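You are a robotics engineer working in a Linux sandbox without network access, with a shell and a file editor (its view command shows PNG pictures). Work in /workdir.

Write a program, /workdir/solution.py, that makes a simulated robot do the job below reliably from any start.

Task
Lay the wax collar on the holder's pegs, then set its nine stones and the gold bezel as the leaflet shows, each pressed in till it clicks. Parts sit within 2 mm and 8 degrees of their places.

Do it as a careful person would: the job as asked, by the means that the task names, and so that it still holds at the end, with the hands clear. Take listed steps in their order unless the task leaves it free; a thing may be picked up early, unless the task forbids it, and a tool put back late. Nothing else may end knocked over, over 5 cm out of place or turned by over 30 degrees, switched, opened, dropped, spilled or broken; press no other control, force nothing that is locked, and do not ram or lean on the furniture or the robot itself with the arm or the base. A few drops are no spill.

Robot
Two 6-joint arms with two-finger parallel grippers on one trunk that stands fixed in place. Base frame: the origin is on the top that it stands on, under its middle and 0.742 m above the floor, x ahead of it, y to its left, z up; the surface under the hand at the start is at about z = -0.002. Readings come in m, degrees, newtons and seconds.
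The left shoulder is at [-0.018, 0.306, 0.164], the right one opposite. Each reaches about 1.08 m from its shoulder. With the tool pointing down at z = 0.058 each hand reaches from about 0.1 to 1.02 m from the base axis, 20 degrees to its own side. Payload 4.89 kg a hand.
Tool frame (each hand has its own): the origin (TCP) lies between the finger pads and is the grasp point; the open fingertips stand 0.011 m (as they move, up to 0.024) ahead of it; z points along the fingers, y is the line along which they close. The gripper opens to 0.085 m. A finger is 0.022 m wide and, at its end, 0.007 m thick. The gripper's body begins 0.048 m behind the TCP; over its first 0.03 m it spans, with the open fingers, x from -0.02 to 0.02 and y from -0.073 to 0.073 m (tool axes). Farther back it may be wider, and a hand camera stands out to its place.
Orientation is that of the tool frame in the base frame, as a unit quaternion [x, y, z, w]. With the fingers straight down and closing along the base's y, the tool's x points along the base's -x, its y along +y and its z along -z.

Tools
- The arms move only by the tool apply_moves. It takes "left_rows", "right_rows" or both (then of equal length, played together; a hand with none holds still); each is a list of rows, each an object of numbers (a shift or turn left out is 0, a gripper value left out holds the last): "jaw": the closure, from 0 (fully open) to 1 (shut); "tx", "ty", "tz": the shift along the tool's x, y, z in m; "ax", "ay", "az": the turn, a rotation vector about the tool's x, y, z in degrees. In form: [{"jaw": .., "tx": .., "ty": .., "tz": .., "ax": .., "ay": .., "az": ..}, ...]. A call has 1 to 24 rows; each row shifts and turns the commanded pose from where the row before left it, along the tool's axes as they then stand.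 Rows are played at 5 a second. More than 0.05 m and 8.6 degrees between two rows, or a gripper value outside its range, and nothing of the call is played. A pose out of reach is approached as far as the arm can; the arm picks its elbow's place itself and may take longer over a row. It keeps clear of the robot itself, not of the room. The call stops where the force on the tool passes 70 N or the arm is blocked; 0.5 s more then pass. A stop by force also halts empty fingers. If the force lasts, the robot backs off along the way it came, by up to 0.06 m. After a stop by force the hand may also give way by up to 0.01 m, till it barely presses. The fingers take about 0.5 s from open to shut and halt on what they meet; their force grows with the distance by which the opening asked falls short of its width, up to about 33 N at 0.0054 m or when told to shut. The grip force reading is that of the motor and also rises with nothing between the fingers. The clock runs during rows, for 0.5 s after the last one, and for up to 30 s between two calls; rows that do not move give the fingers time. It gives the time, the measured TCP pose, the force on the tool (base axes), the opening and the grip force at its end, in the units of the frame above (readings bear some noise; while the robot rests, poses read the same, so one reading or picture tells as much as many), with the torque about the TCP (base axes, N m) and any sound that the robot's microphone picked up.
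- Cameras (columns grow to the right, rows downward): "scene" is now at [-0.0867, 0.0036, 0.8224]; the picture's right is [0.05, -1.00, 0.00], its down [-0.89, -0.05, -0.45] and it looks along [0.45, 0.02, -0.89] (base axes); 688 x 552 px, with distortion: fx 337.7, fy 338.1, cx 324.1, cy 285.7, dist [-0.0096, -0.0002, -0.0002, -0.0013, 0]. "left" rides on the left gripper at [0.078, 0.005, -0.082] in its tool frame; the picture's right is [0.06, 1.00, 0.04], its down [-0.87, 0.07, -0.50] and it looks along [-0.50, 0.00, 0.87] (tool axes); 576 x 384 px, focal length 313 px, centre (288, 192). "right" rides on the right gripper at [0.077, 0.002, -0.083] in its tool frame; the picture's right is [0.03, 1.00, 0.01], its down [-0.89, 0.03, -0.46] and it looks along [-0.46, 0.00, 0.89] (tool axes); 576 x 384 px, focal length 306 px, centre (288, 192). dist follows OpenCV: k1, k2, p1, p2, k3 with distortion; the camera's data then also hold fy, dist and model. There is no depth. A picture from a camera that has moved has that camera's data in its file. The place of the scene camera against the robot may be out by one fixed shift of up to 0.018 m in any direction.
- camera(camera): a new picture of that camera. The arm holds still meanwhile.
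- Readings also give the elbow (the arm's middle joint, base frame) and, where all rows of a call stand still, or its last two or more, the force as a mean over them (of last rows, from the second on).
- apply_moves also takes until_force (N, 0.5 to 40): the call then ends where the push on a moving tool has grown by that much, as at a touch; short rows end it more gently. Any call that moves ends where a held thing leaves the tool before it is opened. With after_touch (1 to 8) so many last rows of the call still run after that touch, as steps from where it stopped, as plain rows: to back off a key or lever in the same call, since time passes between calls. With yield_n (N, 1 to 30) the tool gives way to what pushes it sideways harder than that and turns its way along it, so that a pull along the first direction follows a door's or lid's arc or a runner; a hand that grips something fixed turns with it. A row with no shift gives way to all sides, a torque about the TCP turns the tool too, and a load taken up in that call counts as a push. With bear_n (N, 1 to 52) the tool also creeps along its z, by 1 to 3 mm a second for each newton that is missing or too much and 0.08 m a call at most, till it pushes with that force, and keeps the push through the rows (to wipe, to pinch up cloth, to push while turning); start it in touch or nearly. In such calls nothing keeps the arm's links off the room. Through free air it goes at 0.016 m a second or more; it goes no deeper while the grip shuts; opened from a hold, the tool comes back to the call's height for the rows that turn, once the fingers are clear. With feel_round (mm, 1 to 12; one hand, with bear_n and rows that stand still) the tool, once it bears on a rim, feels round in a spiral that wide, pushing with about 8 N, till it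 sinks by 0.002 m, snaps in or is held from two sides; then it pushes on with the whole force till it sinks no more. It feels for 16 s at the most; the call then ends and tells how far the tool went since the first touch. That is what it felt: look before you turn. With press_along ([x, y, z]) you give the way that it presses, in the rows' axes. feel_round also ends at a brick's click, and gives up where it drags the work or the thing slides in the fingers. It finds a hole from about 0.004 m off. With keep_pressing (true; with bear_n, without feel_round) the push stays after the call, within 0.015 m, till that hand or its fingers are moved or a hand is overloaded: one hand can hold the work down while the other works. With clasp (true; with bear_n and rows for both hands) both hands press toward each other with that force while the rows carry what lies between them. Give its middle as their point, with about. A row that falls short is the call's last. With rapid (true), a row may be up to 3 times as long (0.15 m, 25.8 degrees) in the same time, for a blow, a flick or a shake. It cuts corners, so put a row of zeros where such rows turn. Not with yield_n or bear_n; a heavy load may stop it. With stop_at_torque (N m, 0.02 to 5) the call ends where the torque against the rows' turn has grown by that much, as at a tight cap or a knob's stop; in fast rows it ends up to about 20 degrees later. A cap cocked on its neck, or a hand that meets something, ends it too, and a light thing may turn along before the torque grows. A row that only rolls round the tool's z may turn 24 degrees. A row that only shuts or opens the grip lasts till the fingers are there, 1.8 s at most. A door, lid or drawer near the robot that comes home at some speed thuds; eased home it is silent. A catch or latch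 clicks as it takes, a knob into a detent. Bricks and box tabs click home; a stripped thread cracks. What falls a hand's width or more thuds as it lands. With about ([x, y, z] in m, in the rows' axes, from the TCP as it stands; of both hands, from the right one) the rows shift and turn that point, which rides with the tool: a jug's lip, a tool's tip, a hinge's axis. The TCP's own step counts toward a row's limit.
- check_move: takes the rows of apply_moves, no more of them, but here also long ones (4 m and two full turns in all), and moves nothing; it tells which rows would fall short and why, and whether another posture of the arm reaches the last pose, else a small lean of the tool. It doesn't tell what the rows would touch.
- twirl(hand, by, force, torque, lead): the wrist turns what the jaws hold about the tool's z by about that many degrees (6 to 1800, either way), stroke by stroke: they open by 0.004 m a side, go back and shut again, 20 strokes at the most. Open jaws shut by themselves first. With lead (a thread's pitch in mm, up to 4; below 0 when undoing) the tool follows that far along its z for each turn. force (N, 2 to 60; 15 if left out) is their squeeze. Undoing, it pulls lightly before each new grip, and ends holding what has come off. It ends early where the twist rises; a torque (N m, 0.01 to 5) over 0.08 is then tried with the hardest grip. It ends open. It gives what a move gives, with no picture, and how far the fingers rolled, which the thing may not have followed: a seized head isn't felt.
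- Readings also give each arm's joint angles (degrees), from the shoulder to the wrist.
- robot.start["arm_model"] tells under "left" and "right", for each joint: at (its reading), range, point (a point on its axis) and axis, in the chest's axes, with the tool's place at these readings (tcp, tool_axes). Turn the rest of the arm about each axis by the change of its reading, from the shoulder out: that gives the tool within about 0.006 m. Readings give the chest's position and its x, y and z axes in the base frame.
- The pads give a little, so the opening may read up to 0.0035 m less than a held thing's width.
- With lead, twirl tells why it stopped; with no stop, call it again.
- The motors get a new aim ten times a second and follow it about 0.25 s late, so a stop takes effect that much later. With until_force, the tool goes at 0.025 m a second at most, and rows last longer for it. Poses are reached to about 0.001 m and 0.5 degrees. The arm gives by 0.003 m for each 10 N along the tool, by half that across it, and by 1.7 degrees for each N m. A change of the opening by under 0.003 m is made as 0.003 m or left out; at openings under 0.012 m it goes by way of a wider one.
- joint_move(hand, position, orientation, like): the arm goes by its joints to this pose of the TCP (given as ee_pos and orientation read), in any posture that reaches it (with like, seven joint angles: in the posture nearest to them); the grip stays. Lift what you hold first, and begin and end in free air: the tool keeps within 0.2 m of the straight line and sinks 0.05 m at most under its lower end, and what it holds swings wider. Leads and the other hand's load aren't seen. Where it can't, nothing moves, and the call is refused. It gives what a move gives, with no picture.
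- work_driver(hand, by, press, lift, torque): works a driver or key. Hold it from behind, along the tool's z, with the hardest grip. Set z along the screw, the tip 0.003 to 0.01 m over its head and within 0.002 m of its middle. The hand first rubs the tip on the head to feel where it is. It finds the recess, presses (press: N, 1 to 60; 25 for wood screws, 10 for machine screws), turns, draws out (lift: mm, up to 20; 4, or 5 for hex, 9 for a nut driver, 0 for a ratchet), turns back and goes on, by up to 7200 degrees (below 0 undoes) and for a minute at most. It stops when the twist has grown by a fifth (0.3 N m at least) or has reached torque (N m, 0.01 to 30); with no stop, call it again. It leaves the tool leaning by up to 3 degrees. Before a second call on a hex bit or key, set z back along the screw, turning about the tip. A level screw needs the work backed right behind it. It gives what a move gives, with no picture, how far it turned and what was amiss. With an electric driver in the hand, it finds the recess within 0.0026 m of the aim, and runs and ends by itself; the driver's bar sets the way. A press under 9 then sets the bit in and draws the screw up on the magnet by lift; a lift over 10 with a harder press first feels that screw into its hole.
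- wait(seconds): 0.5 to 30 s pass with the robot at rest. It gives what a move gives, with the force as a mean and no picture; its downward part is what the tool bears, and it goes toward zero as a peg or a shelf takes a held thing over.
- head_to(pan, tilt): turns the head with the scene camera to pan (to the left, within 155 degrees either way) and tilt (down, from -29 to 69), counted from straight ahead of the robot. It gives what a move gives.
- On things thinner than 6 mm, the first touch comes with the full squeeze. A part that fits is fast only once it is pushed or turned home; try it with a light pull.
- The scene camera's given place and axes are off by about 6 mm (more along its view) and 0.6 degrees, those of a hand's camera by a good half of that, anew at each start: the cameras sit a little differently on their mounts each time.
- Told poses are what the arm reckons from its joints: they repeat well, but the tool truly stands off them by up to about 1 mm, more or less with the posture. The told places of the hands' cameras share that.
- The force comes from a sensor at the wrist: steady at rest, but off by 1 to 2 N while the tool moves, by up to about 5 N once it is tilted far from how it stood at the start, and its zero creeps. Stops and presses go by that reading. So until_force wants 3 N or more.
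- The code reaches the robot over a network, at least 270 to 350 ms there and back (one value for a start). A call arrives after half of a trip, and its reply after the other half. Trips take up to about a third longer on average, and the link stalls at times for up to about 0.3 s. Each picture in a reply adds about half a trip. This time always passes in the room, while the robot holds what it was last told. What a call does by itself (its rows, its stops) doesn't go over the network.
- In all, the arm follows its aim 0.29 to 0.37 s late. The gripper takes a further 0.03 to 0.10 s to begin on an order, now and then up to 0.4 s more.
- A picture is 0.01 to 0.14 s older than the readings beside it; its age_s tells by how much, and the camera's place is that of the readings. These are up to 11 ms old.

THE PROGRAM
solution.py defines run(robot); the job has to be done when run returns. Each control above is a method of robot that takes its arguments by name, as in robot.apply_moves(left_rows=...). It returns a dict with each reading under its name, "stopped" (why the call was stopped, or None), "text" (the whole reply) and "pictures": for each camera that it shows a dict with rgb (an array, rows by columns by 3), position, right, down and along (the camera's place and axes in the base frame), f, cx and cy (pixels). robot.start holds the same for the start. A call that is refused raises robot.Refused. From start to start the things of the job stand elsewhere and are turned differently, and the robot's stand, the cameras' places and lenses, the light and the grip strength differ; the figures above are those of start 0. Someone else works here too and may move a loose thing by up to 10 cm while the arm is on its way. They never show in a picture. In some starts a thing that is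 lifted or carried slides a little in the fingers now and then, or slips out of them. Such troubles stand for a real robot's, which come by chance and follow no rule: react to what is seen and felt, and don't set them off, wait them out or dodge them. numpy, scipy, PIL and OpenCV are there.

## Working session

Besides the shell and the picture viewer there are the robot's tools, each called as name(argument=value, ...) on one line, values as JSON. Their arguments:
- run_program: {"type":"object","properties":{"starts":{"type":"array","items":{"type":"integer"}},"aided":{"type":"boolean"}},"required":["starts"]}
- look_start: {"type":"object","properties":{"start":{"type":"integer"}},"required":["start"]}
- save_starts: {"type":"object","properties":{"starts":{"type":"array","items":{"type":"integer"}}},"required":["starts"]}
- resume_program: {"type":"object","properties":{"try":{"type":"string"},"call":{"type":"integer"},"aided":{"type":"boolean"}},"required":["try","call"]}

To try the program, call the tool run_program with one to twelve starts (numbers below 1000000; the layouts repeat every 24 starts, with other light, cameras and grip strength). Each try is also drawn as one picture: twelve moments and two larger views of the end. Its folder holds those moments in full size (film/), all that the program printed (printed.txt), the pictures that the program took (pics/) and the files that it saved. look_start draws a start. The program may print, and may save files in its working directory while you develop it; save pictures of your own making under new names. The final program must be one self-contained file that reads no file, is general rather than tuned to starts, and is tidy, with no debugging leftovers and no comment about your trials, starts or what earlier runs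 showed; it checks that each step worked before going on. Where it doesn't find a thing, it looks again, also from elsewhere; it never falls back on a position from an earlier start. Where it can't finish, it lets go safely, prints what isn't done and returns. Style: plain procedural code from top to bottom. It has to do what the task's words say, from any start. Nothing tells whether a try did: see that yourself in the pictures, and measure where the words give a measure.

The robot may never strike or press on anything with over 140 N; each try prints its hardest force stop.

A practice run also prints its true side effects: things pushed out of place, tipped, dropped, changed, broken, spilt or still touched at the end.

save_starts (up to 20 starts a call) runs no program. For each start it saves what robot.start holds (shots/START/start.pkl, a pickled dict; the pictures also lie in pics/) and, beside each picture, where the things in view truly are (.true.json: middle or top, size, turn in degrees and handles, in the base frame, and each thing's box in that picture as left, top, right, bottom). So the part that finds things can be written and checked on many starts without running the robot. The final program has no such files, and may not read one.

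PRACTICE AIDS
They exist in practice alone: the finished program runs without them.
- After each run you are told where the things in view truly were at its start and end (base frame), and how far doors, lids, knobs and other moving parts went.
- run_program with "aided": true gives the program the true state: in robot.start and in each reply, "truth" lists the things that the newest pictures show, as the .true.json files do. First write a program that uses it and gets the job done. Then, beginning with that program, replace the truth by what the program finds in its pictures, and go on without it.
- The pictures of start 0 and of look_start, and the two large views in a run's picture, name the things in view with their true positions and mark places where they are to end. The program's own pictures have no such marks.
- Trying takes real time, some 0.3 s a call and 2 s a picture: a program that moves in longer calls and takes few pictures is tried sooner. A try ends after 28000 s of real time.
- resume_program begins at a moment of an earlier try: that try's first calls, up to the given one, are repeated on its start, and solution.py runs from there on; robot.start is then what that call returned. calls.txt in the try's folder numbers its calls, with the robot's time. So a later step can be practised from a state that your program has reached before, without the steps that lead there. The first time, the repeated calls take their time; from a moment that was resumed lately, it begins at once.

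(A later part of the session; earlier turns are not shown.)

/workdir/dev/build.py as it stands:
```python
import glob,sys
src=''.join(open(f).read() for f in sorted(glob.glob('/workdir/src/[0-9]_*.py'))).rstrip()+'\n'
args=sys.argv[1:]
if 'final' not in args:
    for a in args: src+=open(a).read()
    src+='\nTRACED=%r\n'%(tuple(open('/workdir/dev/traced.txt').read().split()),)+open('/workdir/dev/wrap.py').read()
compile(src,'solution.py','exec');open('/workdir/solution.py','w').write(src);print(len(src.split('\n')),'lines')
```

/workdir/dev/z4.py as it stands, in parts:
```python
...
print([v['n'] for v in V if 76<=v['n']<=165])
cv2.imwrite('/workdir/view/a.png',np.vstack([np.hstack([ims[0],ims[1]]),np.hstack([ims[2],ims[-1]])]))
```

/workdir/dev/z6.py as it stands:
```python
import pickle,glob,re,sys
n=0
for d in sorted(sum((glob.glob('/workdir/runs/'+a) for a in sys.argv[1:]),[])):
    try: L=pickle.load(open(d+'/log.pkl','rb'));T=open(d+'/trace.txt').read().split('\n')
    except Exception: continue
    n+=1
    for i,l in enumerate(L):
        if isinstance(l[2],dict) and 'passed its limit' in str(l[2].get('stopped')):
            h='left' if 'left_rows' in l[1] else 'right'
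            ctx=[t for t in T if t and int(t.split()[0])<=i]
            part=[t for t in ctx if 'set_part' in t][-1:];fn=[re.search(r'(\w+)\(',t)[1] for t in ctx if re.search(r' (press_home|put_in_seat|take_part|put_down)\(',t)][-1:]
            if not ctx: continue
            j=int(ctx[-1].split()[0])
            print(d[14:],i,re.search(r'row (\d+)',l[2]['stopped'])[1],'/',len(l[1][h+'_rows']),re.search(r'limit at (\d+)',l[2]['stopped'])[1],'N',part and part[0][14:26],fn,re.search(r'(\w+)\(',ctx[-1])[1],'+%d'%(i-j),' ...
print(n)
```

```bash
cd /workdir/dev && python build.py final && cmp ../solution.py ../final_050.py; python z6.py "051*"; python dig.py "051_*" | grep -E "==|FAIL|STOP|SWEEP|POP" | cut -c1-250; cat ../runs/050_start60004/pics/$(ls ../runs/050_start60004/pics | grep json | tail -1) | head -c 500; cat > z7.py <<'E'
"""contact sheet of the pictures of a run: z7.py RUN first last"""
import sys,glob,os,cv2,numpy as np
F=sorted(glob.glob(f'/workdir/runs/{sys.argv[1]}/pics/*.png'),key=lambda f:int(os.path.basename(f).split('_')[0]))[3:]
print(len(F));ims=[]
for k,f in list(enumerate(F))[int(sys.argv[2]):int(sys.argv[3])]:
    im=cv2.resize(cv2.imread(f)[40:300,158:418],(160,160),interpolation=cv2.INTER_AREA);cv2.putText(im,'%d %s'%(k,os.path.basename(f)[:5]),(2,12),0,.4,(0,255,255),1);ims.append(im)
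ims+=[ims[0]*0]*(-len(ims)%10)
cv2.imwrite('/workdir/view/a.png',np.vstack([np.hstack(ims[k:k+10]) for k in range(0,len(ims),10)]))
E
python z7.py 050_start60004 26 136
```

```text
1649 lines
051_start720022 289 8 / 8 70 N small oval s ['put_in_seat'] push +0 before [0.7, 1.2] None
6
== /workdir/runs/051_start201
140 gold bezel 0.00 [R f.84 take<0.6 -0.0 26.4> .69 h-5.2 seat-FAIL X !LOST159 [R f.67/T22 f.71/T37 take<-8.8 0.0 23.7>t37 .65 h-10.0 PUTDOWN h4.9 [R f.82 take<0.3 0.0 26.5> .83 h-3.7 seat .89 h2.2 p top h1.0 p
== /workdir/runs/051_start203
== /workdir/runs/051_start60004
== /workdir/runs/051_start84008
== /workdir/runs/051_start480020
75 lay_coll < locr .87 .87 taker-FAIL .88 h1.8 light-FAIL locr .85 .85 taker-FAIL .88 h1.6 light-FAIL locr .87 .87 taker .91 h-1.9 light carryr .98 h0.7 locr .88 .88
198 large oval 0.00 [R f.93 .91 take-FAIL .00 [- [R f.97 take<0.4 -0.0 26.5> .94 h-3.3 seat .88 h1.0 *SNAP
244 gold bezel 0.00 [R f.93 take-FAIL .94 h-4.2 !LOST260 [R f.86 take<-0.4 -0.0 26.2> .92 h-4.7 seat .88 h2.2 p
340 small oval 37.45 [R f.96 .95 take<0.1 -0.0 27.7> .87 h-3.6 seat-FAIL X !LOST357 [- [R f.94 .93 take<0.1 -0.0 27.5> .89 h-3.5 seat .95 h2.0 p
== /workdir/runs/051_start720022
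264 small oval -37.4 [R f.93 .92 take<-0.1 -0.0 27.1> .84 h-3.3 seat .93 h2.3 p !STOP289 top h0.5 *SNAP
{"position": [0.2703, 0.1274, 0.1563], "right": [-0.2212, 0.9747, -0.0314], "down": [0.9052, 0.2171, 0.3653], "along": [0.3629, 0.0524, -0.9304], "f": 269.8, "cx": 288.0, "cy": 192.0, "age_s": 0.101}116
```

View /workdir/view/a.png

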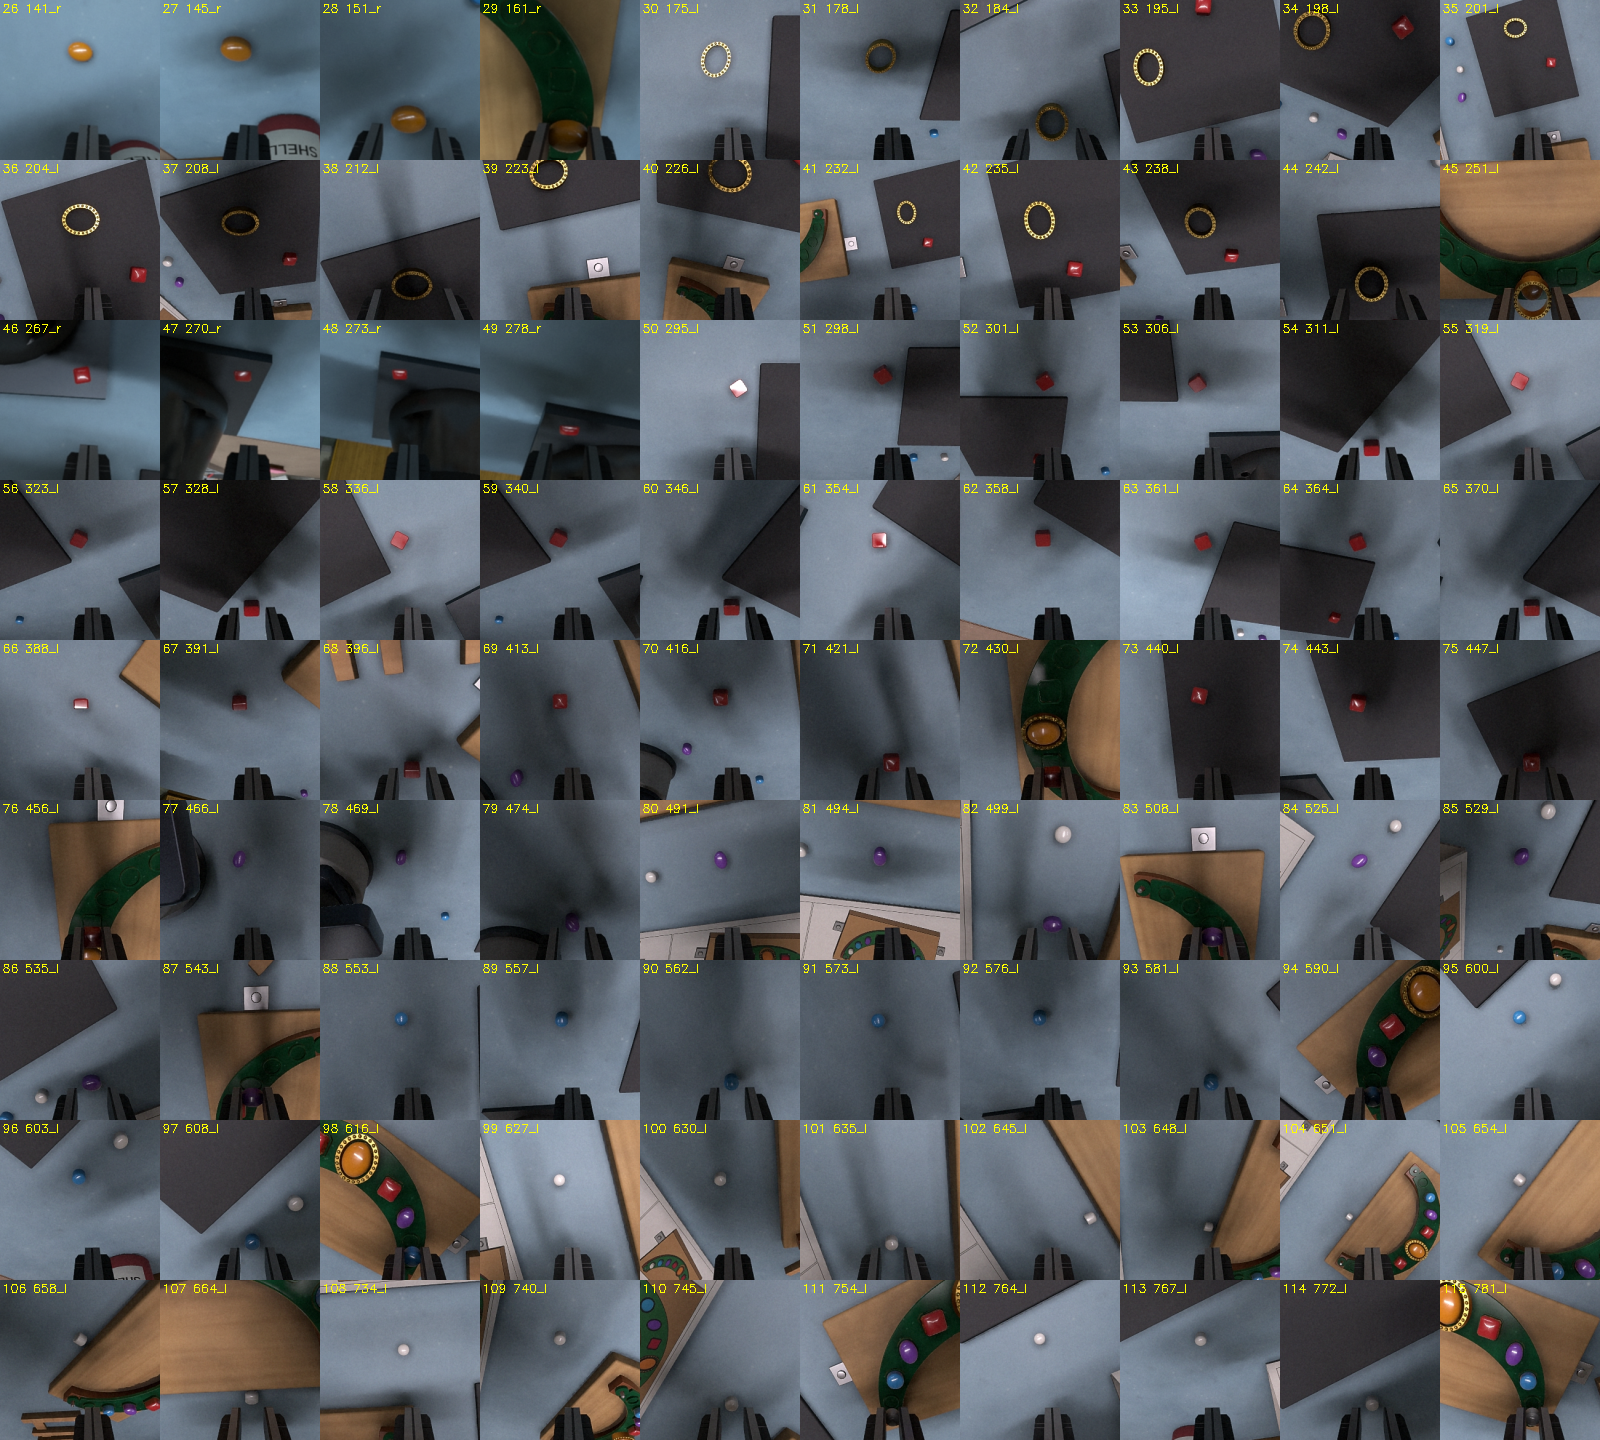

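```bash
cd /workdir && cmp solution.py final_050.py && echo same && wc -l solution.py && sed -n 1,120p solution.py
```

```text
same
1648 solution.py
"""Lays the wax collar on the holder's pegs, then sets its nine stones and the gold bezel.

Lengths are in mm and angles in degrees. A pose is a 4 x 4 matrix in the base frame.
One hand works at a time, while the other is parked high up.
"""
from itertools import islice, product

import cv2
import numpy as np
from scipy import ndimage
from scipy.spatial.transform import Rotation

# The robot. The left arm is the mirror image of the right one.
SIDE = {'left': -1, 'right': 1}
OTHER = {'left': 'right', 'right': 'left'}
HUB, PLATE_HALF = np.array([60.0, -420.0, 164.0]), 100.0
UPPER_ARM, FOREARM, WRIST_ASIDE, WRIST_OUT, HAND_LENGTH = 425.0, 392.0, 134.0, 100.0, 242.0
PARKED = np.array([55.0, 260.0, 700.0, 0.0, 0.0, 55.0])
FULL_OPENING = 85.3
UP = np.array([0.0, 0.0, 1.0])
SIGHT = np.array([0.0, -0.2, 1.0])   # in a hand camera's frame, a line of sight well clear of the fingers
CARRY_HEIGHT = 90.0
OWN_WIDTH = 525.0

# The work at its usual size; all of it is scaled together by the size that the holder is seen to have.
# Holder and collar have their origin at the arc's centre, on their top face, and y toward the open side.
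ARC_RADIUS = 88.5
BED_INNER, BED_OUTER, BED_ANGLE, BED_HEIGHT = 78.4, 98.45, 86.0, 10.5
BOARD_MIDDLE, BOARD_HALF, BOARD_HEIGHT, BOARD_ROUNDING = np.array([0, -53.4]), np.array([111.6, 62.8]), 16.8, 3.0
TAB_MIDDLE, TAB_HALF, TAB_HEIGHT = (122.0, -65.0), 10.3, 6.0
PEGS = np.array([[-87.43, -13.7, 0.0], [87.43, -13.7, 0.0]])
COLLAR_THICKNESS, COLLAR_ROUNDING, COLLAR_ANGLE, EYELET_RADIUS, RIM_HEIGHT = 3.9, 0.8, 75.0, 6.8, 3.3

# A part has its origin under its middle. 'repeat' is the turn after which it looks the same (0: round).
PARTS = {
    'large oval stone': dict(half=(9.0, 12.3), wall=7.8, dome=3.8, repeat=180, hue=(0.38, -0.75)),
    'gold bezel': dict(half=(14.05, 17.3), wall=7.7, dome=0.0, repeat=180, hue=(0.08, -0.30)),
    'square stone': dict(half=(6.8, 6.8), wall=7.3, dome=3.0, repeat=90, hue=(0.70, 0.06)),
    'small oval stone': dict(half=(5.85, 8.15), wall=7.7, dome=2.6, repeat=180, hue=(0.30, 0.57)),
    'round stone': dict(half=(6.3, 6.3), wall=7.7, dome=2.7, repeat=0, hue=(-0.56, 0.27)),
    'small round stone': dict(half=(5.4, 5.4), wall=7.7, dome=2.5, repeat=0, hue=None),
}
BEADS, BEAD_HEIGHT = 24, 0.5

# The leaflet's steps: each part, and the angle of its seat along the collar.
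STEPS = [('large oval stone', 0.0), ('gold bezel', 0.0),
         ('square stone', 20.2), ('square stone', -20.2),
         ('small oval stone', 37.45), ('small oval stone', -37.45),
         ('round stone', 53.7), ('round stone', -53.7),
         ('small round stone', 68.8), ('small round stone', -68.8)]

BODY = {}   # the robot, its last reading, and for each hand its aim, load and camera corrections
ROOM = {}   # what has been seen of the room and of the work


# ---------------------------------------------------------------- geometry

def turn(x=0.0, y=0.0, z=0.0):
    """The rotation matrix of a rotation vector."""
    return cv2.Rodrigues(np.radians([x, y, z]))[0]


def pose(place=(0, 0, 0), axes=np.eye(3)):
    result = np.eye(4)
    result[:3, :3], result[:3, 3] = axes, place
    return result


def step_pose(step):
    """The pose made of a shift and a rotation vector."""
    return pose(step[:3], turn(*step[3:6]))


def inverse(frame):
    return pose(-frame[:3, 3] @ frame[:3, :3], frame[:3, :3].T)


def step_between(first, second):
    """The shift and the rotation vector that lead from one pose to another, in the axes of the first."""
    change = inverse(first) @ second
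    return np.r_[change[:3, 3], Rotation.from_matrix(change[:3, :3]).as_rotvec(degrees=True)]


def apply(frame, points):
    return np.asarray(points, float) @ frame[:3, :3].T + frame[:3, 3]


def raised(frame, by):
    return pose(by * UP) @ frame


def drawn_back(tool):
    """The tool pose a little higher, and a little back toward the wrist where that leans."""
    return pose(22 * (UP - tool[:3, 2] * (1, 1, 0))) @ tool


def pointing_down(yaw, pitch=0.0):
    """Tool axes. At yaw 0 the camera is on the robot's side; pitch leans the wrist away from the camera."""
    return turn(z=yaw) @ np.diag([-1.0, 1.0, -1.0]) @ turn(y=pitch)


def yaw_of(frame):
    return np.degrees(np.arctan2(-frame[0, 1], frame[1, 1]))


def tilt_of(frame):
    return np.degrees(np.arccos(np.clip(frame[2, 2], -1, 1)))


def wrapped(angle, period=360.0):
    return (angle + period / 2) % period - period / 2


def length(vectors):
    return np.linalg.norm(vectors, axis=-1)


def unit(vectors):
    return vectors / np.maximum(length(vectors), 1e-9)[..., None]
```

run_program(starts=[48001,52803,60005,72007,84009,96011,120013,144015,240017,360019,480021,720023])

```text
start 48001: the program ran to its end; ended at 829 s after 394 calls; force stops 1, the hardest at 70 N; side effects: none; picture: runs/052_start48001/film.png
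truly, at the start (base frame, m): large oval stone middle [0.338, -0.035, 0.003], turned 125.0 degrees; square stone middle [0.362, -0.231, 0.008], turned 180.0 degrees; square stone middle [0.258, 0.282, 0.003], turned -4.0 degrees; small oval stone middle [0.429, -0.288, 0.003], turned 123.0 degrees; small oval stone middle [0.109, -0.128, 0.003], turned -92.0 degrees; round stone middle [0.32, -0.124, 0.008], turned -19.0 degrees; round stone middle [0.419, -0.016, 0.003], turned -154.0 degrees; small round stone middle [0.403, -0.119, 0.003], turned 135.0 degrees; small round stone middle [0.16, 0.08, 0.003], turned -103.0 degrees; beaded bezel middle [0.403, -0.355, 0.001], turned -123.0 degrees; talc jar middle [0.697, -0.667, 0.049], turned -138.0 degrees; leaflet middle [0.571, 0.193, 0.141], turned -85.0 degrees; shellac jar middle [0.674, -0.338, 0.049], turned -64.0 degrees; rubber pad middle [0.401, -0.699, 0.012], turned -82.0 degrees
truly, at the end (base frame, m): wax collar model middle [0.275, 0.105, 0.029], turned -86.0 degrees; large oval stone middle [0.243, 0.103, 0.035], turned 93.0 degrees; square stone middle [0.247, 0.134, 0.035], turned -176.0 degrees; square stone middle [0.251, 0.073, 0.035], turned 4.0 degrees; small oval stone middle [0.258, 0.158, 0.035], turned 95.0 degrees; small oval stone middle [0.264, 0.051, 0.035], turned -86.0 degrees; round stone middle [0.283, 0.035, 0.035], turned 24.0 degrees; round stone middle [0.274, 0.176, 0.035], turned -85.0 degrees; small round stone middle [0.293, 0.189, 0.035], turned -170.0 degrees; small round stone middle [0.304, 0.025, 0.035], turned -16.0 degrees; beaded bezel middle [0.243, 0.103, 0.033], turned -86.0 degrees
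The collar is laid and all parts are in.

start 52803: the program ran to its end; ended at 884 s after 425 calls; force stops 0; side effects: none; picture: runs/052_start52803/film.png
truly, at the start (base frame, m): wax collar model middle [0.321, 0.327, 0.016], turned 110.0 degrees; large oval stone middle [0.351, 0.044, 0.005], turned 155.0 degrees; square stone middle [0.321, -0.126, 0.004], turned -178.0 degrees; square stone middle [0.31, -0.273, 0.011], turned 92.0 degrees; small oval stone middle [0.217, -0.418, 0.004], turned -48.0 degrees; small oval stone middle [0.359, -0.123, 0.004], turned 11.0 degrees; round stone middle [0.246, -0.189, 0.011], turned -161.0 degrees; round stone middle [0.366, -0.298, 0.004], turned 145.0 degrees; small round stone middle [0.304, -0.056, 0.004], turned 98.0 degrees; small round stone middle [0.013, -0.25, 0.004], turned -10.0 degrees; leaflet middle [0.523, -0.061, 0.142], turned -89.0 degrees; shellac jar middle [0.583, -0.364, 0.046], turned -148.0 degrees; stone sorting board middle [0.236, -0.272, 0.002], turned -102.0 degrees
truly, at the end (base frame, m): wax collar model middle [0.214, 0.005, 0.031], turned -88.0 degrees; large oval stone middle [0.182, 0.003, 0.037], turned 93.0 degrees; square stone middle [0.189, -0.027, 0.037], turned -89.0 degrees; square stone middle [0.186, 0.034, 0.037], turned 92.0 degrees; small oval stone middle [0.198, 0.058, 0.037], turned -86.0 degrees; small oval stone middle [0.202, -0.05, 0.037], turned 93.0 degrees; round stone middle [0.221, -0.067, 0.037], turned -91.0 degrees; round stone middle [0.215, 0.077, 0.037], turned -146.0 degrees; small round stone middle [0.235, 0.089, 0.037], turned 121.0 degrees; small round stone middle [0.241, -0.078, 0.037], turned 16.0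 degrees; beaded bezel middle [0.182, 0.003, 0.035], turned 91.0 degrees
The collar is laid and all parts are in.

start 60005: the program ran to its end; ended at 911 s after 456 calls; force stops 0; side effects: none; picture: runs/052_start60005/film.png
truly, at the start (base frame, m): 
truly, at the end (base frame, m): wax collar model middle [0.304, 0.056, 0.031], turned -94.0 degrees; large oval stone middle [0.273, 0.058, 0.037], turned 86.0 degrees; square stone middle [0.276, 0.028, 0.036], turned -4.0 degrees; square stone middle [0.28, 0.088, 0.036], turned 176.0 degrees; small oval stone middle [0.287, 0.004, 0.036], turned 86.0 degrees; small oval stone middle [0.294, 0.11, 0.036], turned 86.0 degrees; round stone middle [0.313, 0.126, 0.036], turned 37.0 degrees; round stone middle [0.303, -0.015, 0.036], turned -21.0 degrees; small round stone middle [0.334, 0.136, 0.036], turned -108.0 degrees; small round stone middle [0.322, -0.028, 0.036], turned 79.0 degrees; beaded bezel middle [0.273, 0.058, 0.035], turned -94.0 degrees
The collar is laid and all parts are in.

start 72007: the program ran to its end; ended at 861 s after 433 calls; force stops 0; side effects: none; picture: runs/052_start72007/film.png
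truly, at the start (base frame, m): wax collar model middle [0.284, 0.33, 0.008], turned -65.0 degrees; large oval stone middle [0.078, 0.042, -0.002], turned 146.0 degrees; square stone middle [0.123, 0.118, -0.003], turned -150.0 degrees; small oval stone middle [0.393, 0.174, -0.003], turned 33.0 degrees; small oval stone middle [0.124, -0.026, -0.003], turned -49.0 degrees; round stone middle [0.311, -0.145, -0.003], turned 121.0 degrees; round stone middle [0.169, -0.049, -0.003], turned -152.0 degrees; small round stone middle [0.291, -0.073, -0.003], turned 2.0 degrees; beaded bezel middle [0.138, -0.164, 0.001], turned -58.0 degrees; leaflet middle [0.523, 0.021, 0.134], turned -96.0 degrees; shellac jar middle [0.555, -0.369, 0.039], turned -137.0 degrees; model rest middle [0.28, 0.328, -0.002], turned -70.0 degrees
truly, at the end (base frame, m): wax collar model middle [0.237, 0.074, 0.024], turned -96.0 degrees; large oval stone middle [0.204, 0.077, 0.031], turned -96.0 degrees; square stone middle [0.206, 0.045, 0.03], turned 174.0 degrees; square stone middle [0.213, 0.108, 0.03], turned 173.0 degrees; small oval stone middle [0.217, 0.019, 0.03], turned 83.0 degrees; small oval stone middle [0.229, 0.131, 0.03], turned 83.0 degrees; round stone middle [0.233, -0.001, 0.03], turned 159.0 degrees; round stone middle [0.249, 0.147, 0.03], turned 164.0 degrees; small round stone middle [0.272, 0.157, 0.03], turned 176.0 degrees; small round stone middle [0.253, -0.015, 0.03], turned 64.0 degrees; beaded bezel middle [0.204, 0.077, 0.029], turned -96.0 degrees
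The collar is laid and all parts are in.

start 84009: the program ran to its end; ended at 876 s after 414 calls; force stops 0; side effects: none; picture: runs/052_start84009/film.png
truly, at the start (base frame, m): wax collar model middle [0.348, -0.254, 0.011], turned 97.0 degrees; square stone middle [0.352, -0.42, 0.0], turned -139.0 degrees; square stone middle [0.232, -0.131, 0.0], turned 145.0 degrees; small oval stone middle [0.383, 0.148, 0.0], turned 70.0 degrees; small oval stone middle [0.12, -0.202, 0.0], turned 13.0 degrees; round stone middle [0.229, 0.066, 0.0], turned 167.0 degrees; round stone middle [0.168, -0.273, 0.0], turned 132.0 degrees; small round stone middle [0.19, 0.314, 0.006], turned 7.0 degrees; small round stone middle [0.416, 0.065, 0.0], turned -10.0 degrees; beaded bezel middle [0.461, -0.439, -0.002], turned 167.0 degrees; shellac jar middle [0.676, -0.494, 0.046], turned -107.0 degrees; leaflet middle [0.584, -0.118, 0.136], turned -85.0 degrees; talc jar middle [0.625, -0.777, 0.046], turned -144.0 degrees
truly, at the end (base frame, m): wax collar model middle [0.323, -0.001, 0.026], turned -90.0 degrees; large oval stone middle [0.291, -0.001, 0.033], turned -90.0 degrees; square stone middle [0.297, 0.03, 0.032], turned 179.0 degrees; square stone middle [0.296, -0.032, 0.032], turned 179.0 degrees; small oval stone middle [0.309, -0.056, 0.032], turned 90.0 degrees; small oval stone middle [0.31, 0.053, 0.032], turned 90.0 degrees; round stone middle [0.328, 0.071, 0.032], turned -156.0 degrees; round stone middle [0.327, -0.074, 0.032], turned 156.0 degrees; small round stone middle [0.348, 0.082, 0.032], turned 11.0 degrees; beaded bezel middle [0.291, -0.001, 0.031], turned -91.0 degrees
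The collar is laid and all parts are in.

start 96011: the program ran to its end; ended at 912 s after 438 calls; force stops 0; side effects: none; picture: runs/052_start96011/film.png
truly, at the start (base frame, m): wax collar model middle [0.15, 0.21, 0.016], turned -96.0 degrees; large oval stone middle [0.464, -0.355, 0.005], turned -93.0 degrees; square stone middle [0.309, -0.27, 0.01], turned -132.0 degrees; square stone middle [0.126, -0.018, 0.004], turned -44.0 degrees; small oval stone middle [0.387, -0.1, 0.004], turned -59.0 degrees; small oval stone middle [0.278, -0.449, 0.004], turned 110.0 degrees; round stone middle [0.371, -0.354, 0.007], turned 24.0 degrees; round stone middle [0.396, -0.023, 0.004], turned -64.0 degrees; small round stone middle [0.49, -0.18, 0.004], turned -140.0 degrees; beaded bezel middle [0.173, -0.068, 0.003], turned 104.0 degrees; leaflet middle [0.552, 0.075, 0.134], turned -82.0 degrees; shellac jar middle [0.623, -0.362, 0.051], turned -40.0 degrees; stone sorting board middle [0.299, -0.253, 0.002], turned -90.0 degrees
truly, at the end (base frame, m): wax collar model middle [0.293, 0.016, 0.031], turned -87.0 degrees; large oval stone middle [0.261, 0.014, 0.037], turned -89.0 degrees; square stone middle [0.265, 0.045, 0.037], turned -87.0 degrees; square stone middle [0.268, -0.017, 0.037], turned -87.0 degrees; small oval stone middle [0.282, -0.039, 0.037], turned -87.0 degrees; small oval stone middle [0.276, 0.069, 0.037], turned 93.0 degrees; round stone middle [0.301, -0.056, 0.037], turned -122.0 degrees; round stone middle [0.293, 0.088, 0.037], turned -40.0 degrees; small round stone middle [0.313, 0.1, 0.037], turned 124.0 degrees; beaded bezel middle [0.261, 0.014, 0.035], turned 93.0 degrees
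The collar is laid and all parts are in.

start 120013: the program ran to its end; ended at 826 s after 411 calls; force stops 1, the hardest at 78 N; side effects: none; picture: runs/052_start120013/film.png
truly, at the start (base frame, m): wax collar model middle [0.214, 0.294, 0.01], turned -84.0 degrees; large oval stone middle [0.136, 0.017, -0.001], turned -108.0 degrees; square stone middle [0.352, -0.134, -0.002], turned 158.0 degrees; square stone middle [0.185, 0.023, -0.002], turned 116.0 degrees; small oval stone middle [0.114, -0.108, -0.002], turned 81.0 degrees; small oval stone middle [0.204, -0.045, -0.002], turned -146.0 degrees; round stone middle [0.229, -0.139, -0.002], turned -129.0 degrees; round stone middle [0.393, -0.127, -0.002], turned 11.0 degrees; small round stone middle [0.217, -0.107, -0.002], turned -148.0 degrees; small round stone middle [0.431, -0.238, -0.002], turned 139.0 degrees; beaded bezel middle [0.588, -0.233, -0.003], turned -123.0 degrees; leaflet middle [0.559, 0.042, 0.118], turned -77.0 degrees; shellac jar middle [0.652, -0.377, 0.041], turned -133.0 degrees; stone sorting board middle [0.321, -0.278, -0.004], turned -94.0 degrees
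truly, at the end (base frame, m): wax collar model middle [0.303, 0.013, 0.025], turned -89.0 degrees; large oval stone middle [0.27, 0.013, 0.032], turned -88.0 degrees; square stone middle [0.276, -0.019, 0.031], turned -179.0 degrees; square stone middle [0.275, 0.045, 0.031], turned 1.0 degrees; small oval stone middle [0.29, -0.043, 0.031], turned 90.0 degrees; small oval stone middle [0.288, 0.069, 0.031], turned -89.0 degrees; round stone middle [0.306, 0.087, 0.031], turned -75.0 degrees; round stone middle [0.308, -0.061, 0.031], turned 50.0 degrees; small round stone middle [0.327, 0.1, 0.031], turned -126.0 degrees; small round stone middle [0.329, -0.072, 0.031], turned -92.0 degrees; beaded bezel middle [0.27, 0.013, 0.03], turned -89.0 degrees
The collar is laid and all parts are in.

start 144015: the program ran to its end; ended at 891 s after 422 calls; force stops 0; side effects: none; picture: runs/052_start144015/film.png
truly, at the start (base frame, m): wax collar model middle [0.188, 0.187, 0.017], turned -119.0 degrees; square stone middle [0.359, -0.372, 0.011], turned 35.0 degrees; square stone middle [0.458, -0.241, 0.005], turned 126.0 degrees; small oval stone middle [0.332, -0.24, 0.005], turned -71.0 degrees; small oval stone middle [0.464, -0.3, 0.011], turned -100.0 degrees; round stone middle [0.339, -0.536, 0.005], turned 36.0 degrees; round stone middle [0.403, -0.366, 0.011], turned 113.0 degrees; small round stone middle [0.331, -0.376, 0.011], turned -180.0 degrees; small round stone middle [0.281, -0.258, 0.005], turned -106.0 degrees; beaded bezel middle [0.48, -0.505, 0.004], turned 87.0 degrees; leaflet middle [0.508, 0.056, 0.127], turned -81.0 degrees; stone sorting board middle [0.401, -0.367, 0.003], turned -92.0 degrees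; shellac jar middle [0.682, -0.52, 0.053], turned -139.0 degrees
truly, at the end (base frame, m): wax collar model middle [0.324, -0.085, 0.032], turned -86.0 degrees; large oval stone middle [0.292, -0.087, 0.038], turned 94.0 degrees; square stone middle [0.295, -0.056, 0.038], turned 94.0 degrees; square stone middle [0.3, -0.118, 0.038], turned 95.0 degrees; small oval stone middle [0.306, -0.032, 0.038], turned 94.0 degrees; small oval stone middle [0.315, -0.14, 0.038], turned -86.0 degrees; round stone middle [0.322, -0.012, 0.038], turned -85.0 degrees; round stone middle [0.334, -0.157, 0.038], turned 141.0 degrees; small round stone middle [0.342, 0.001, 0.038], turned -109.0 degrees; small round stone middle [0.355, -0.167, 0.038], turned -48.0 degrees; beaded bezel middle [0.292, -0.087, 0.036], turned -86.0 degrees
The collar is laid and all parts are in.

start 240017: the program ran to its end; ended at 800 s after 398 calls; force stops 0; side effects: none; picture: runs/052_start240017/film.png
truly, at the start (base frame, m): wax collar model middle [0.242, 0.344, 0.013], turned 117.0 degrees; large oval stone middle [0.224, -0.009, 0.002], turned -20.0 degrees; square stone middle [0.141, -0.143, 0.001], turned -94.0 degrees; square stone middle [0.207, 0.06, 0.001], turned -119.0 degrees; small oval stone middle [0.339, -0.302, 0.001], turned 119.0 degrees; small oval stone middle [0.26, -0.132, 0.001], turned 177.0 degrees; round stone middle [0.429, 0.069, 0.001], turned -141.0 degrees; small round stone middle [0.231, -0.263, 0.001], turned -49.0 degrees; small round stone middle [0.378, -0.405, 0.001], turned 63.0 degrees; beaded bezel middle [0.446, -0.071, 0.0], turned 24.0 degrees; leaflet middle [0.582, 0.123, 0.138], turned -81.0 degrees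; shellac jar middle [0.686, -0.296, 0.047], turned -137.0 degrees; stone sorting board middle [0.44, -0.267, -0.001], turned -87.0 degrees
truly, at the end (base frame, m): wax collar model middle [0.307, 0.038, 0.029], turned -84.0 degrees; large oval stone middle [0.274, 0.035, 0.036], turned -83.0 degrees; square stone middle [0.276, 0.067, 0.035], turned -84.0 degrees; square stone middle [0.283, 0.004, 0.035], turned -174.0 degrees; small oval stone middle [0.287, 0.092, 0.035], turned 97.0 degrees; small oval stone middle [0.299, -0.019, 0.035], turned 95.0 degrees; round stone middle [0.303, 0.113, 0.035], turned -66.0 degrees; round stone middle [0.319, -0.035, 0.035], turned -97.0 degrees; small round stone middle [0.323, 0.127, 0.035], turned -7.0 degrees; small round stone middle [0.341, -0.045, 0.035], turned 18.0 degrees; beaded bezel middle [0.274, 0.035, 0.033], turned 95.0 degrees
The collar is laid and all parts are in.

start 360019: the program ran to its end; ended at 929 s after 460 calls; force stops 0; side effects: none; picture: runs/052_start360019/film.png
truly, at the start (base frame, m): large oval stone middle [0.437, -0.337, -0.001], turned -168.0 degrees; square stone middle [0.285, -0.259, 0.005], turned 178.0 degrees; square stone middle [0.504, -0.204, -0.001], turned 62.0 degrees; small oval stone middle [0.361, -0.3, 0.005], turned -99.0 degrees; round stone middle [0.42, -0.416, -0.001], turned -141.0 degrees; round stone middle [0.323, -0.422, -0.001], turned 43.0 degrees; small round stone middle [0.513, -0.273, -0.001], turned 17.0 degrees; small round stone middle [0.429, -0.239, -0.001], turned -4.0 degrees; beaded bezel middle [0.381, -0.125, -0.003], turned 69.0 degrees; leaflet middle [0.517, 0.087, 0.127], turned -83.0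 degrees; shellac jar middle [0.635, -0.362, 0.045], turned -149.0 degrees; stone sorting board middle [0.318, -0.242, -0.004], turned -94.0 degrees; talc jar middle [0.654, -0.732, 0.045], turned -141.0 degrees
truly, at the end (base frame, m): wax collar model middle [0.272, 0.005, 0.026], turned -86.0 degrees; large oval stone middle [0.239, 0.003, 0.032], turned -87.0 degrees; square stone middle [0.243, 0.035, 0.031], turned -176.0 degrees; square stone middle [0.247, -0.027, 0.031], turned 94.0 degrees; small oval stone middle [0.254, 0.059, 0.031], turned -87.0 degrees; small oval stone middle [0.261, -0.05, 0.031], turned -87.0 degrees; round stone middle [0.271, 0.078, 0.031], turned -55.0 degrees; round stone middle [0.28, -0.067, 0.031], turned 71.0 degrees; small round stone middle [0.29, 0.091, 0.031], turned 58.0 degrees; small round stone middle [0.302, -0.077, 0.031], turned 130.0 degrees; beaded bezel middle [0.239, 0.003, 0.03], turned 96.0 degrees
The collar is laid and all parts are in.

start 480021: the program ran to its end; ended at 874 s after 424 calls; force stops 0; side effects: none; picture: runs/052_start480021/film.png
truly, at the start (base frame, m): wax collar model middle [0.36, 0.377, 0.014], turned -142.0 degrees; large oval stone middle [0.411, 0.132, 0.003], turned 87.0 degrees; square stone middle [0.235, 0.004, 0.003], turned -48.0 degrees; square stone middle [0.301, -0.164, 0.009], turned 173.0 degrees; small oval stone middle [0.177, -0.076, 0.003], turned -140.0 degrees; small oval stone middle [0.452, -0.391, 0.003], turned -167.0 degrees; round stone middle [0.433, -0.163, 0.003], turned 48.0 degrees; round stone middle [0.491, -0.352, 0.003], turned 142.0 degrees; small round stone middle [0.066, -0.128, 0.003], turned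 40.0 degrees; beaded bezel middle [0.263, -0.327, 0.007], turned -166.0 degrees; leaflet middle [0.58, 0.143, 0.137], turned -98.0 degrees; shellac jar middle [0.662, -0.44, 0.046], turned -149.0 degrees; model rest middle [0.36, 0.376, 0.004], turned -129.0 degrees
truly, at the end (base frame, m): wax collar model middle [0.319, 0.066, 0.03], turned -91.0 degrees; large oval stone middle [0.286, 0.066, 0.037], turned 87.0 degrees; square stone middle [0.291, 0.034, 0.036], turned -92.0 degrees; square stone middle [0.292, 0.098, 0.036], turned 179.0 degrees; small oval stone middle [0.306, 0.122, 0.036], turned -90.0 degrees; small oval stone middle [0.303, 0.01, 0.036], turned -92.0 degrees; round stone middle [0.321, -0.009, 0.036], turned 100.0 degrees; round stone middle [0.325, 0.14, 0.036], turned 147.0 degrees; beaded bezel middle [0.286, 0.066, 0.035], turned -92.0 degrees
The collar is laid and all parts are in.

start 720023: the program ran to its end; ended at 823 s after 408 calls; force stops 0; side effects: none; picture: runs/052_start720023/film.png
truly, at the start (base frame, m): wax collar model middle [0.299, 0.372, 0.016], turned -85.0 degrees; large oval stone middle [0.218, 0.173, 0.005], turned -139.0 degrees; square stone middle [0.338, -0.099, 0.01], turned -31.0 degrees; square stone middle [0.23, 0.099, 0.005], turned 10.0 degrees; small oval stone middle [0.474, 0.102, 0.005], turned 79.0 degrees; small oval stone middle [0.394, -0.099, 0.01], turned 84.0 degrees; round stone middle [0.122, -0.142, 0.005], turned 160.0 degrees; round stone middle [0.19, -0.268, 0.005], turned 90.0 degrees; small round stone middle [0.323, -0.332, 0.005], turned -143.0 degrees; beaded bezel middle [0.449, -0.219, 0.003], turned 103.0 degrees; shellac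 jar middle [0.616, -0.327, 0.05], turned -123.0 degrees; leaflet middle [0.598, 0.14, 0.127], turned -96.0 degrees; stone sorting board middle [0.324, -0.164, 0.002], turned -98.0 degrees
truly, at the end (base frame, m): wax collar model middle [0.324, 0.088, 0.03], turned -95.0 degrees; large oval stone middle [0.292, 0.091, 0.037], turned -98.0 degrees; square stone middle [0.3, 0.12, 0.036], turned -5.0 degrees; square stone middle [0.295, 0.06, 0.036], turned 85.0 degrees; small oval stone middle [0.305, 0.036, 0.036], turned 84.0 degrees; small oval stone middle [0.315, 0.142, 0.036], turned 85.0 degrees; round stone middle [0.333, 0.157, 0.036], turned -93.0 degrees; round stone middle [0.321, 0.018, 0.036], turned 48.0 degrees; small round stone middle [0.354, 0.167, 0.036], turned -96.0 degrees; beaded bezel middle [0.292, 0.091, 0.035], turned 85.0 degrees
The collar is laid and all parts are in.
```

```bash
cd /workdir && ls runs/052_start480021 runs/052_start480021/film; ls runs/052_start480021/pics | tail -8; cat dev/z7.py
```

```text
runs/052_start480021:
calls.txt
film
film.png
pics
printed.txt
solution.py

runs/052_start480021/film:
00_0s.png
01_39s.png
02_66s.png
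03_98s.png
04_153s.png
05_217s.png
06_277s.png
07_391s.png
08_539s.png
09_702s.png
10_781s.png
11_874s.png
453_right.json
453_right.png
456_right.json
456_right.png
461_right.json
461_right.png
469_right.json
469_right.png
"""contact sheet of the pictures of a run: z7.py RUN first last"""
import sys,glob,os,cv2,numpy as np
F=sorted(glob.glob(f'/workdir/runs/{sys.argv[1]}/pics/*.png'),key=lambda f:int(os.path.basename(f).split('_')[0]))[3:]
print(len(F));ims=[]
for k,f in list(enumerate(F))[int(sys.argv[2]):int(sys.argv[3])]:
    im=cv2.resize(cv2.imread(f)[40:300,158:418],(160,160),interpolation=cv2.INTER_AREA);cv2.putText(im,'%d %s'%(k,os.path.basename(f)[:5]),(2,12),0,.4,(0,255,255),1);ims.append(im)
ims+=[ims[0]*0]*(-len(ims)%10)
cv2.imwrite('/workdir/view/a.png',np.vstack([np.hstack(ims[k:k+10]) for k in range(0,len(ims),10)]))
```

View /workdir/runs/052_start480021/film.png

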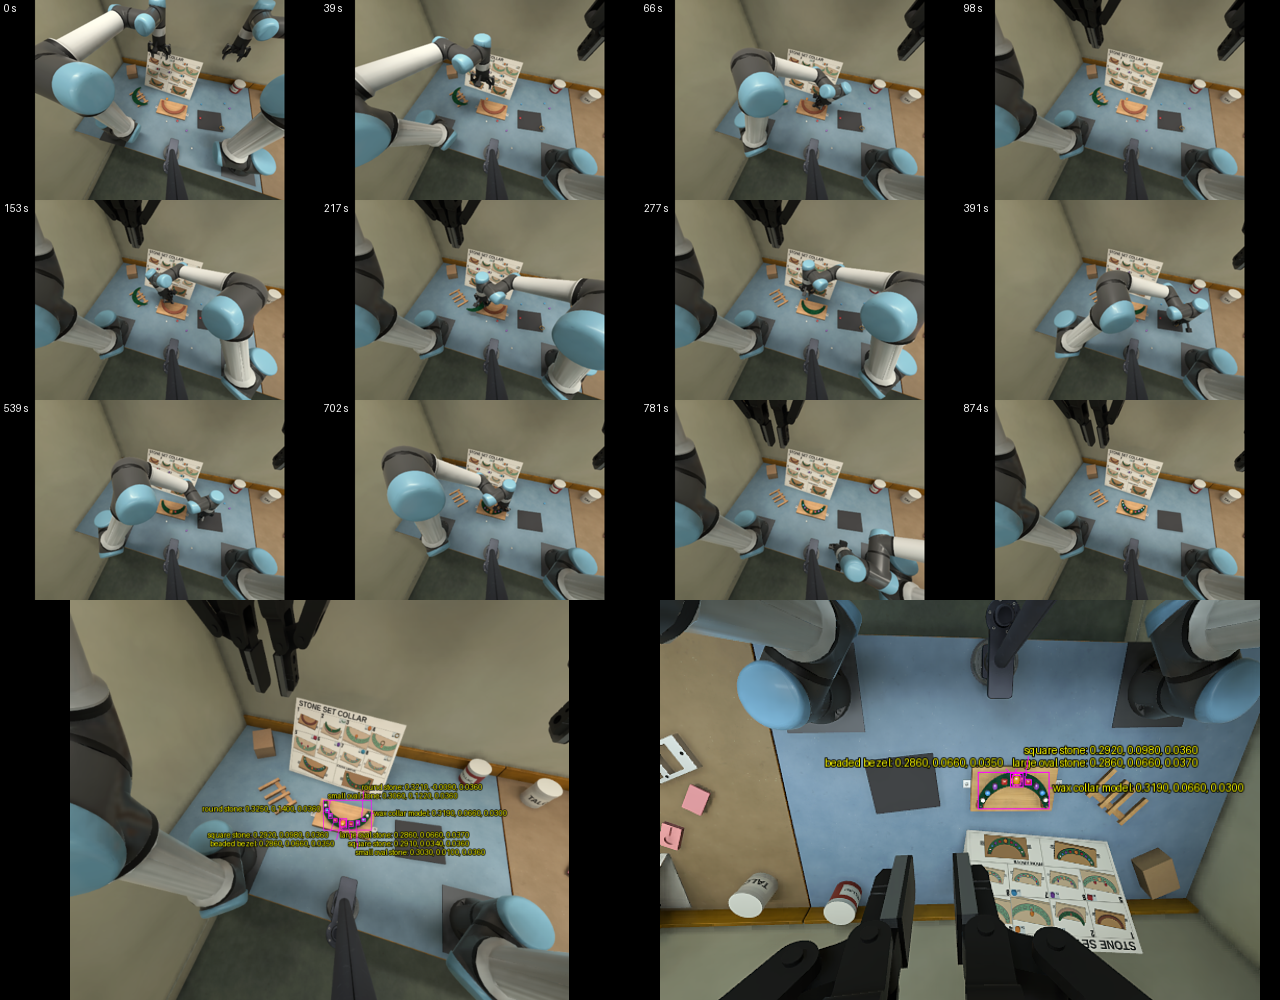

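```bash
cd /workdir && python - <<'E'
import glob,os,cv2,numpy as np
rows=[]
for r in (84009,96011,480021,720023):
    F=sorted(glob.glob(f'runs/052_start{r}/pics/*.png'),key=lambda f:int(os.path.basename(f).split('_')[0]))
    ims=[]
    for f in F[-3:]:
        im=cv2.imread(f); im=cv2.resize(im,(576,384)); cv2.putText(im,f'{r} {os.path.basename(f)}',(4,16),0,.55,(0,255,255),1); ims.append(im)
    rows.append(np.hstack(ims))
cv2.imwrite('view/ends052.png',np.vstack(rows))
E
```

```text
(no output)
```

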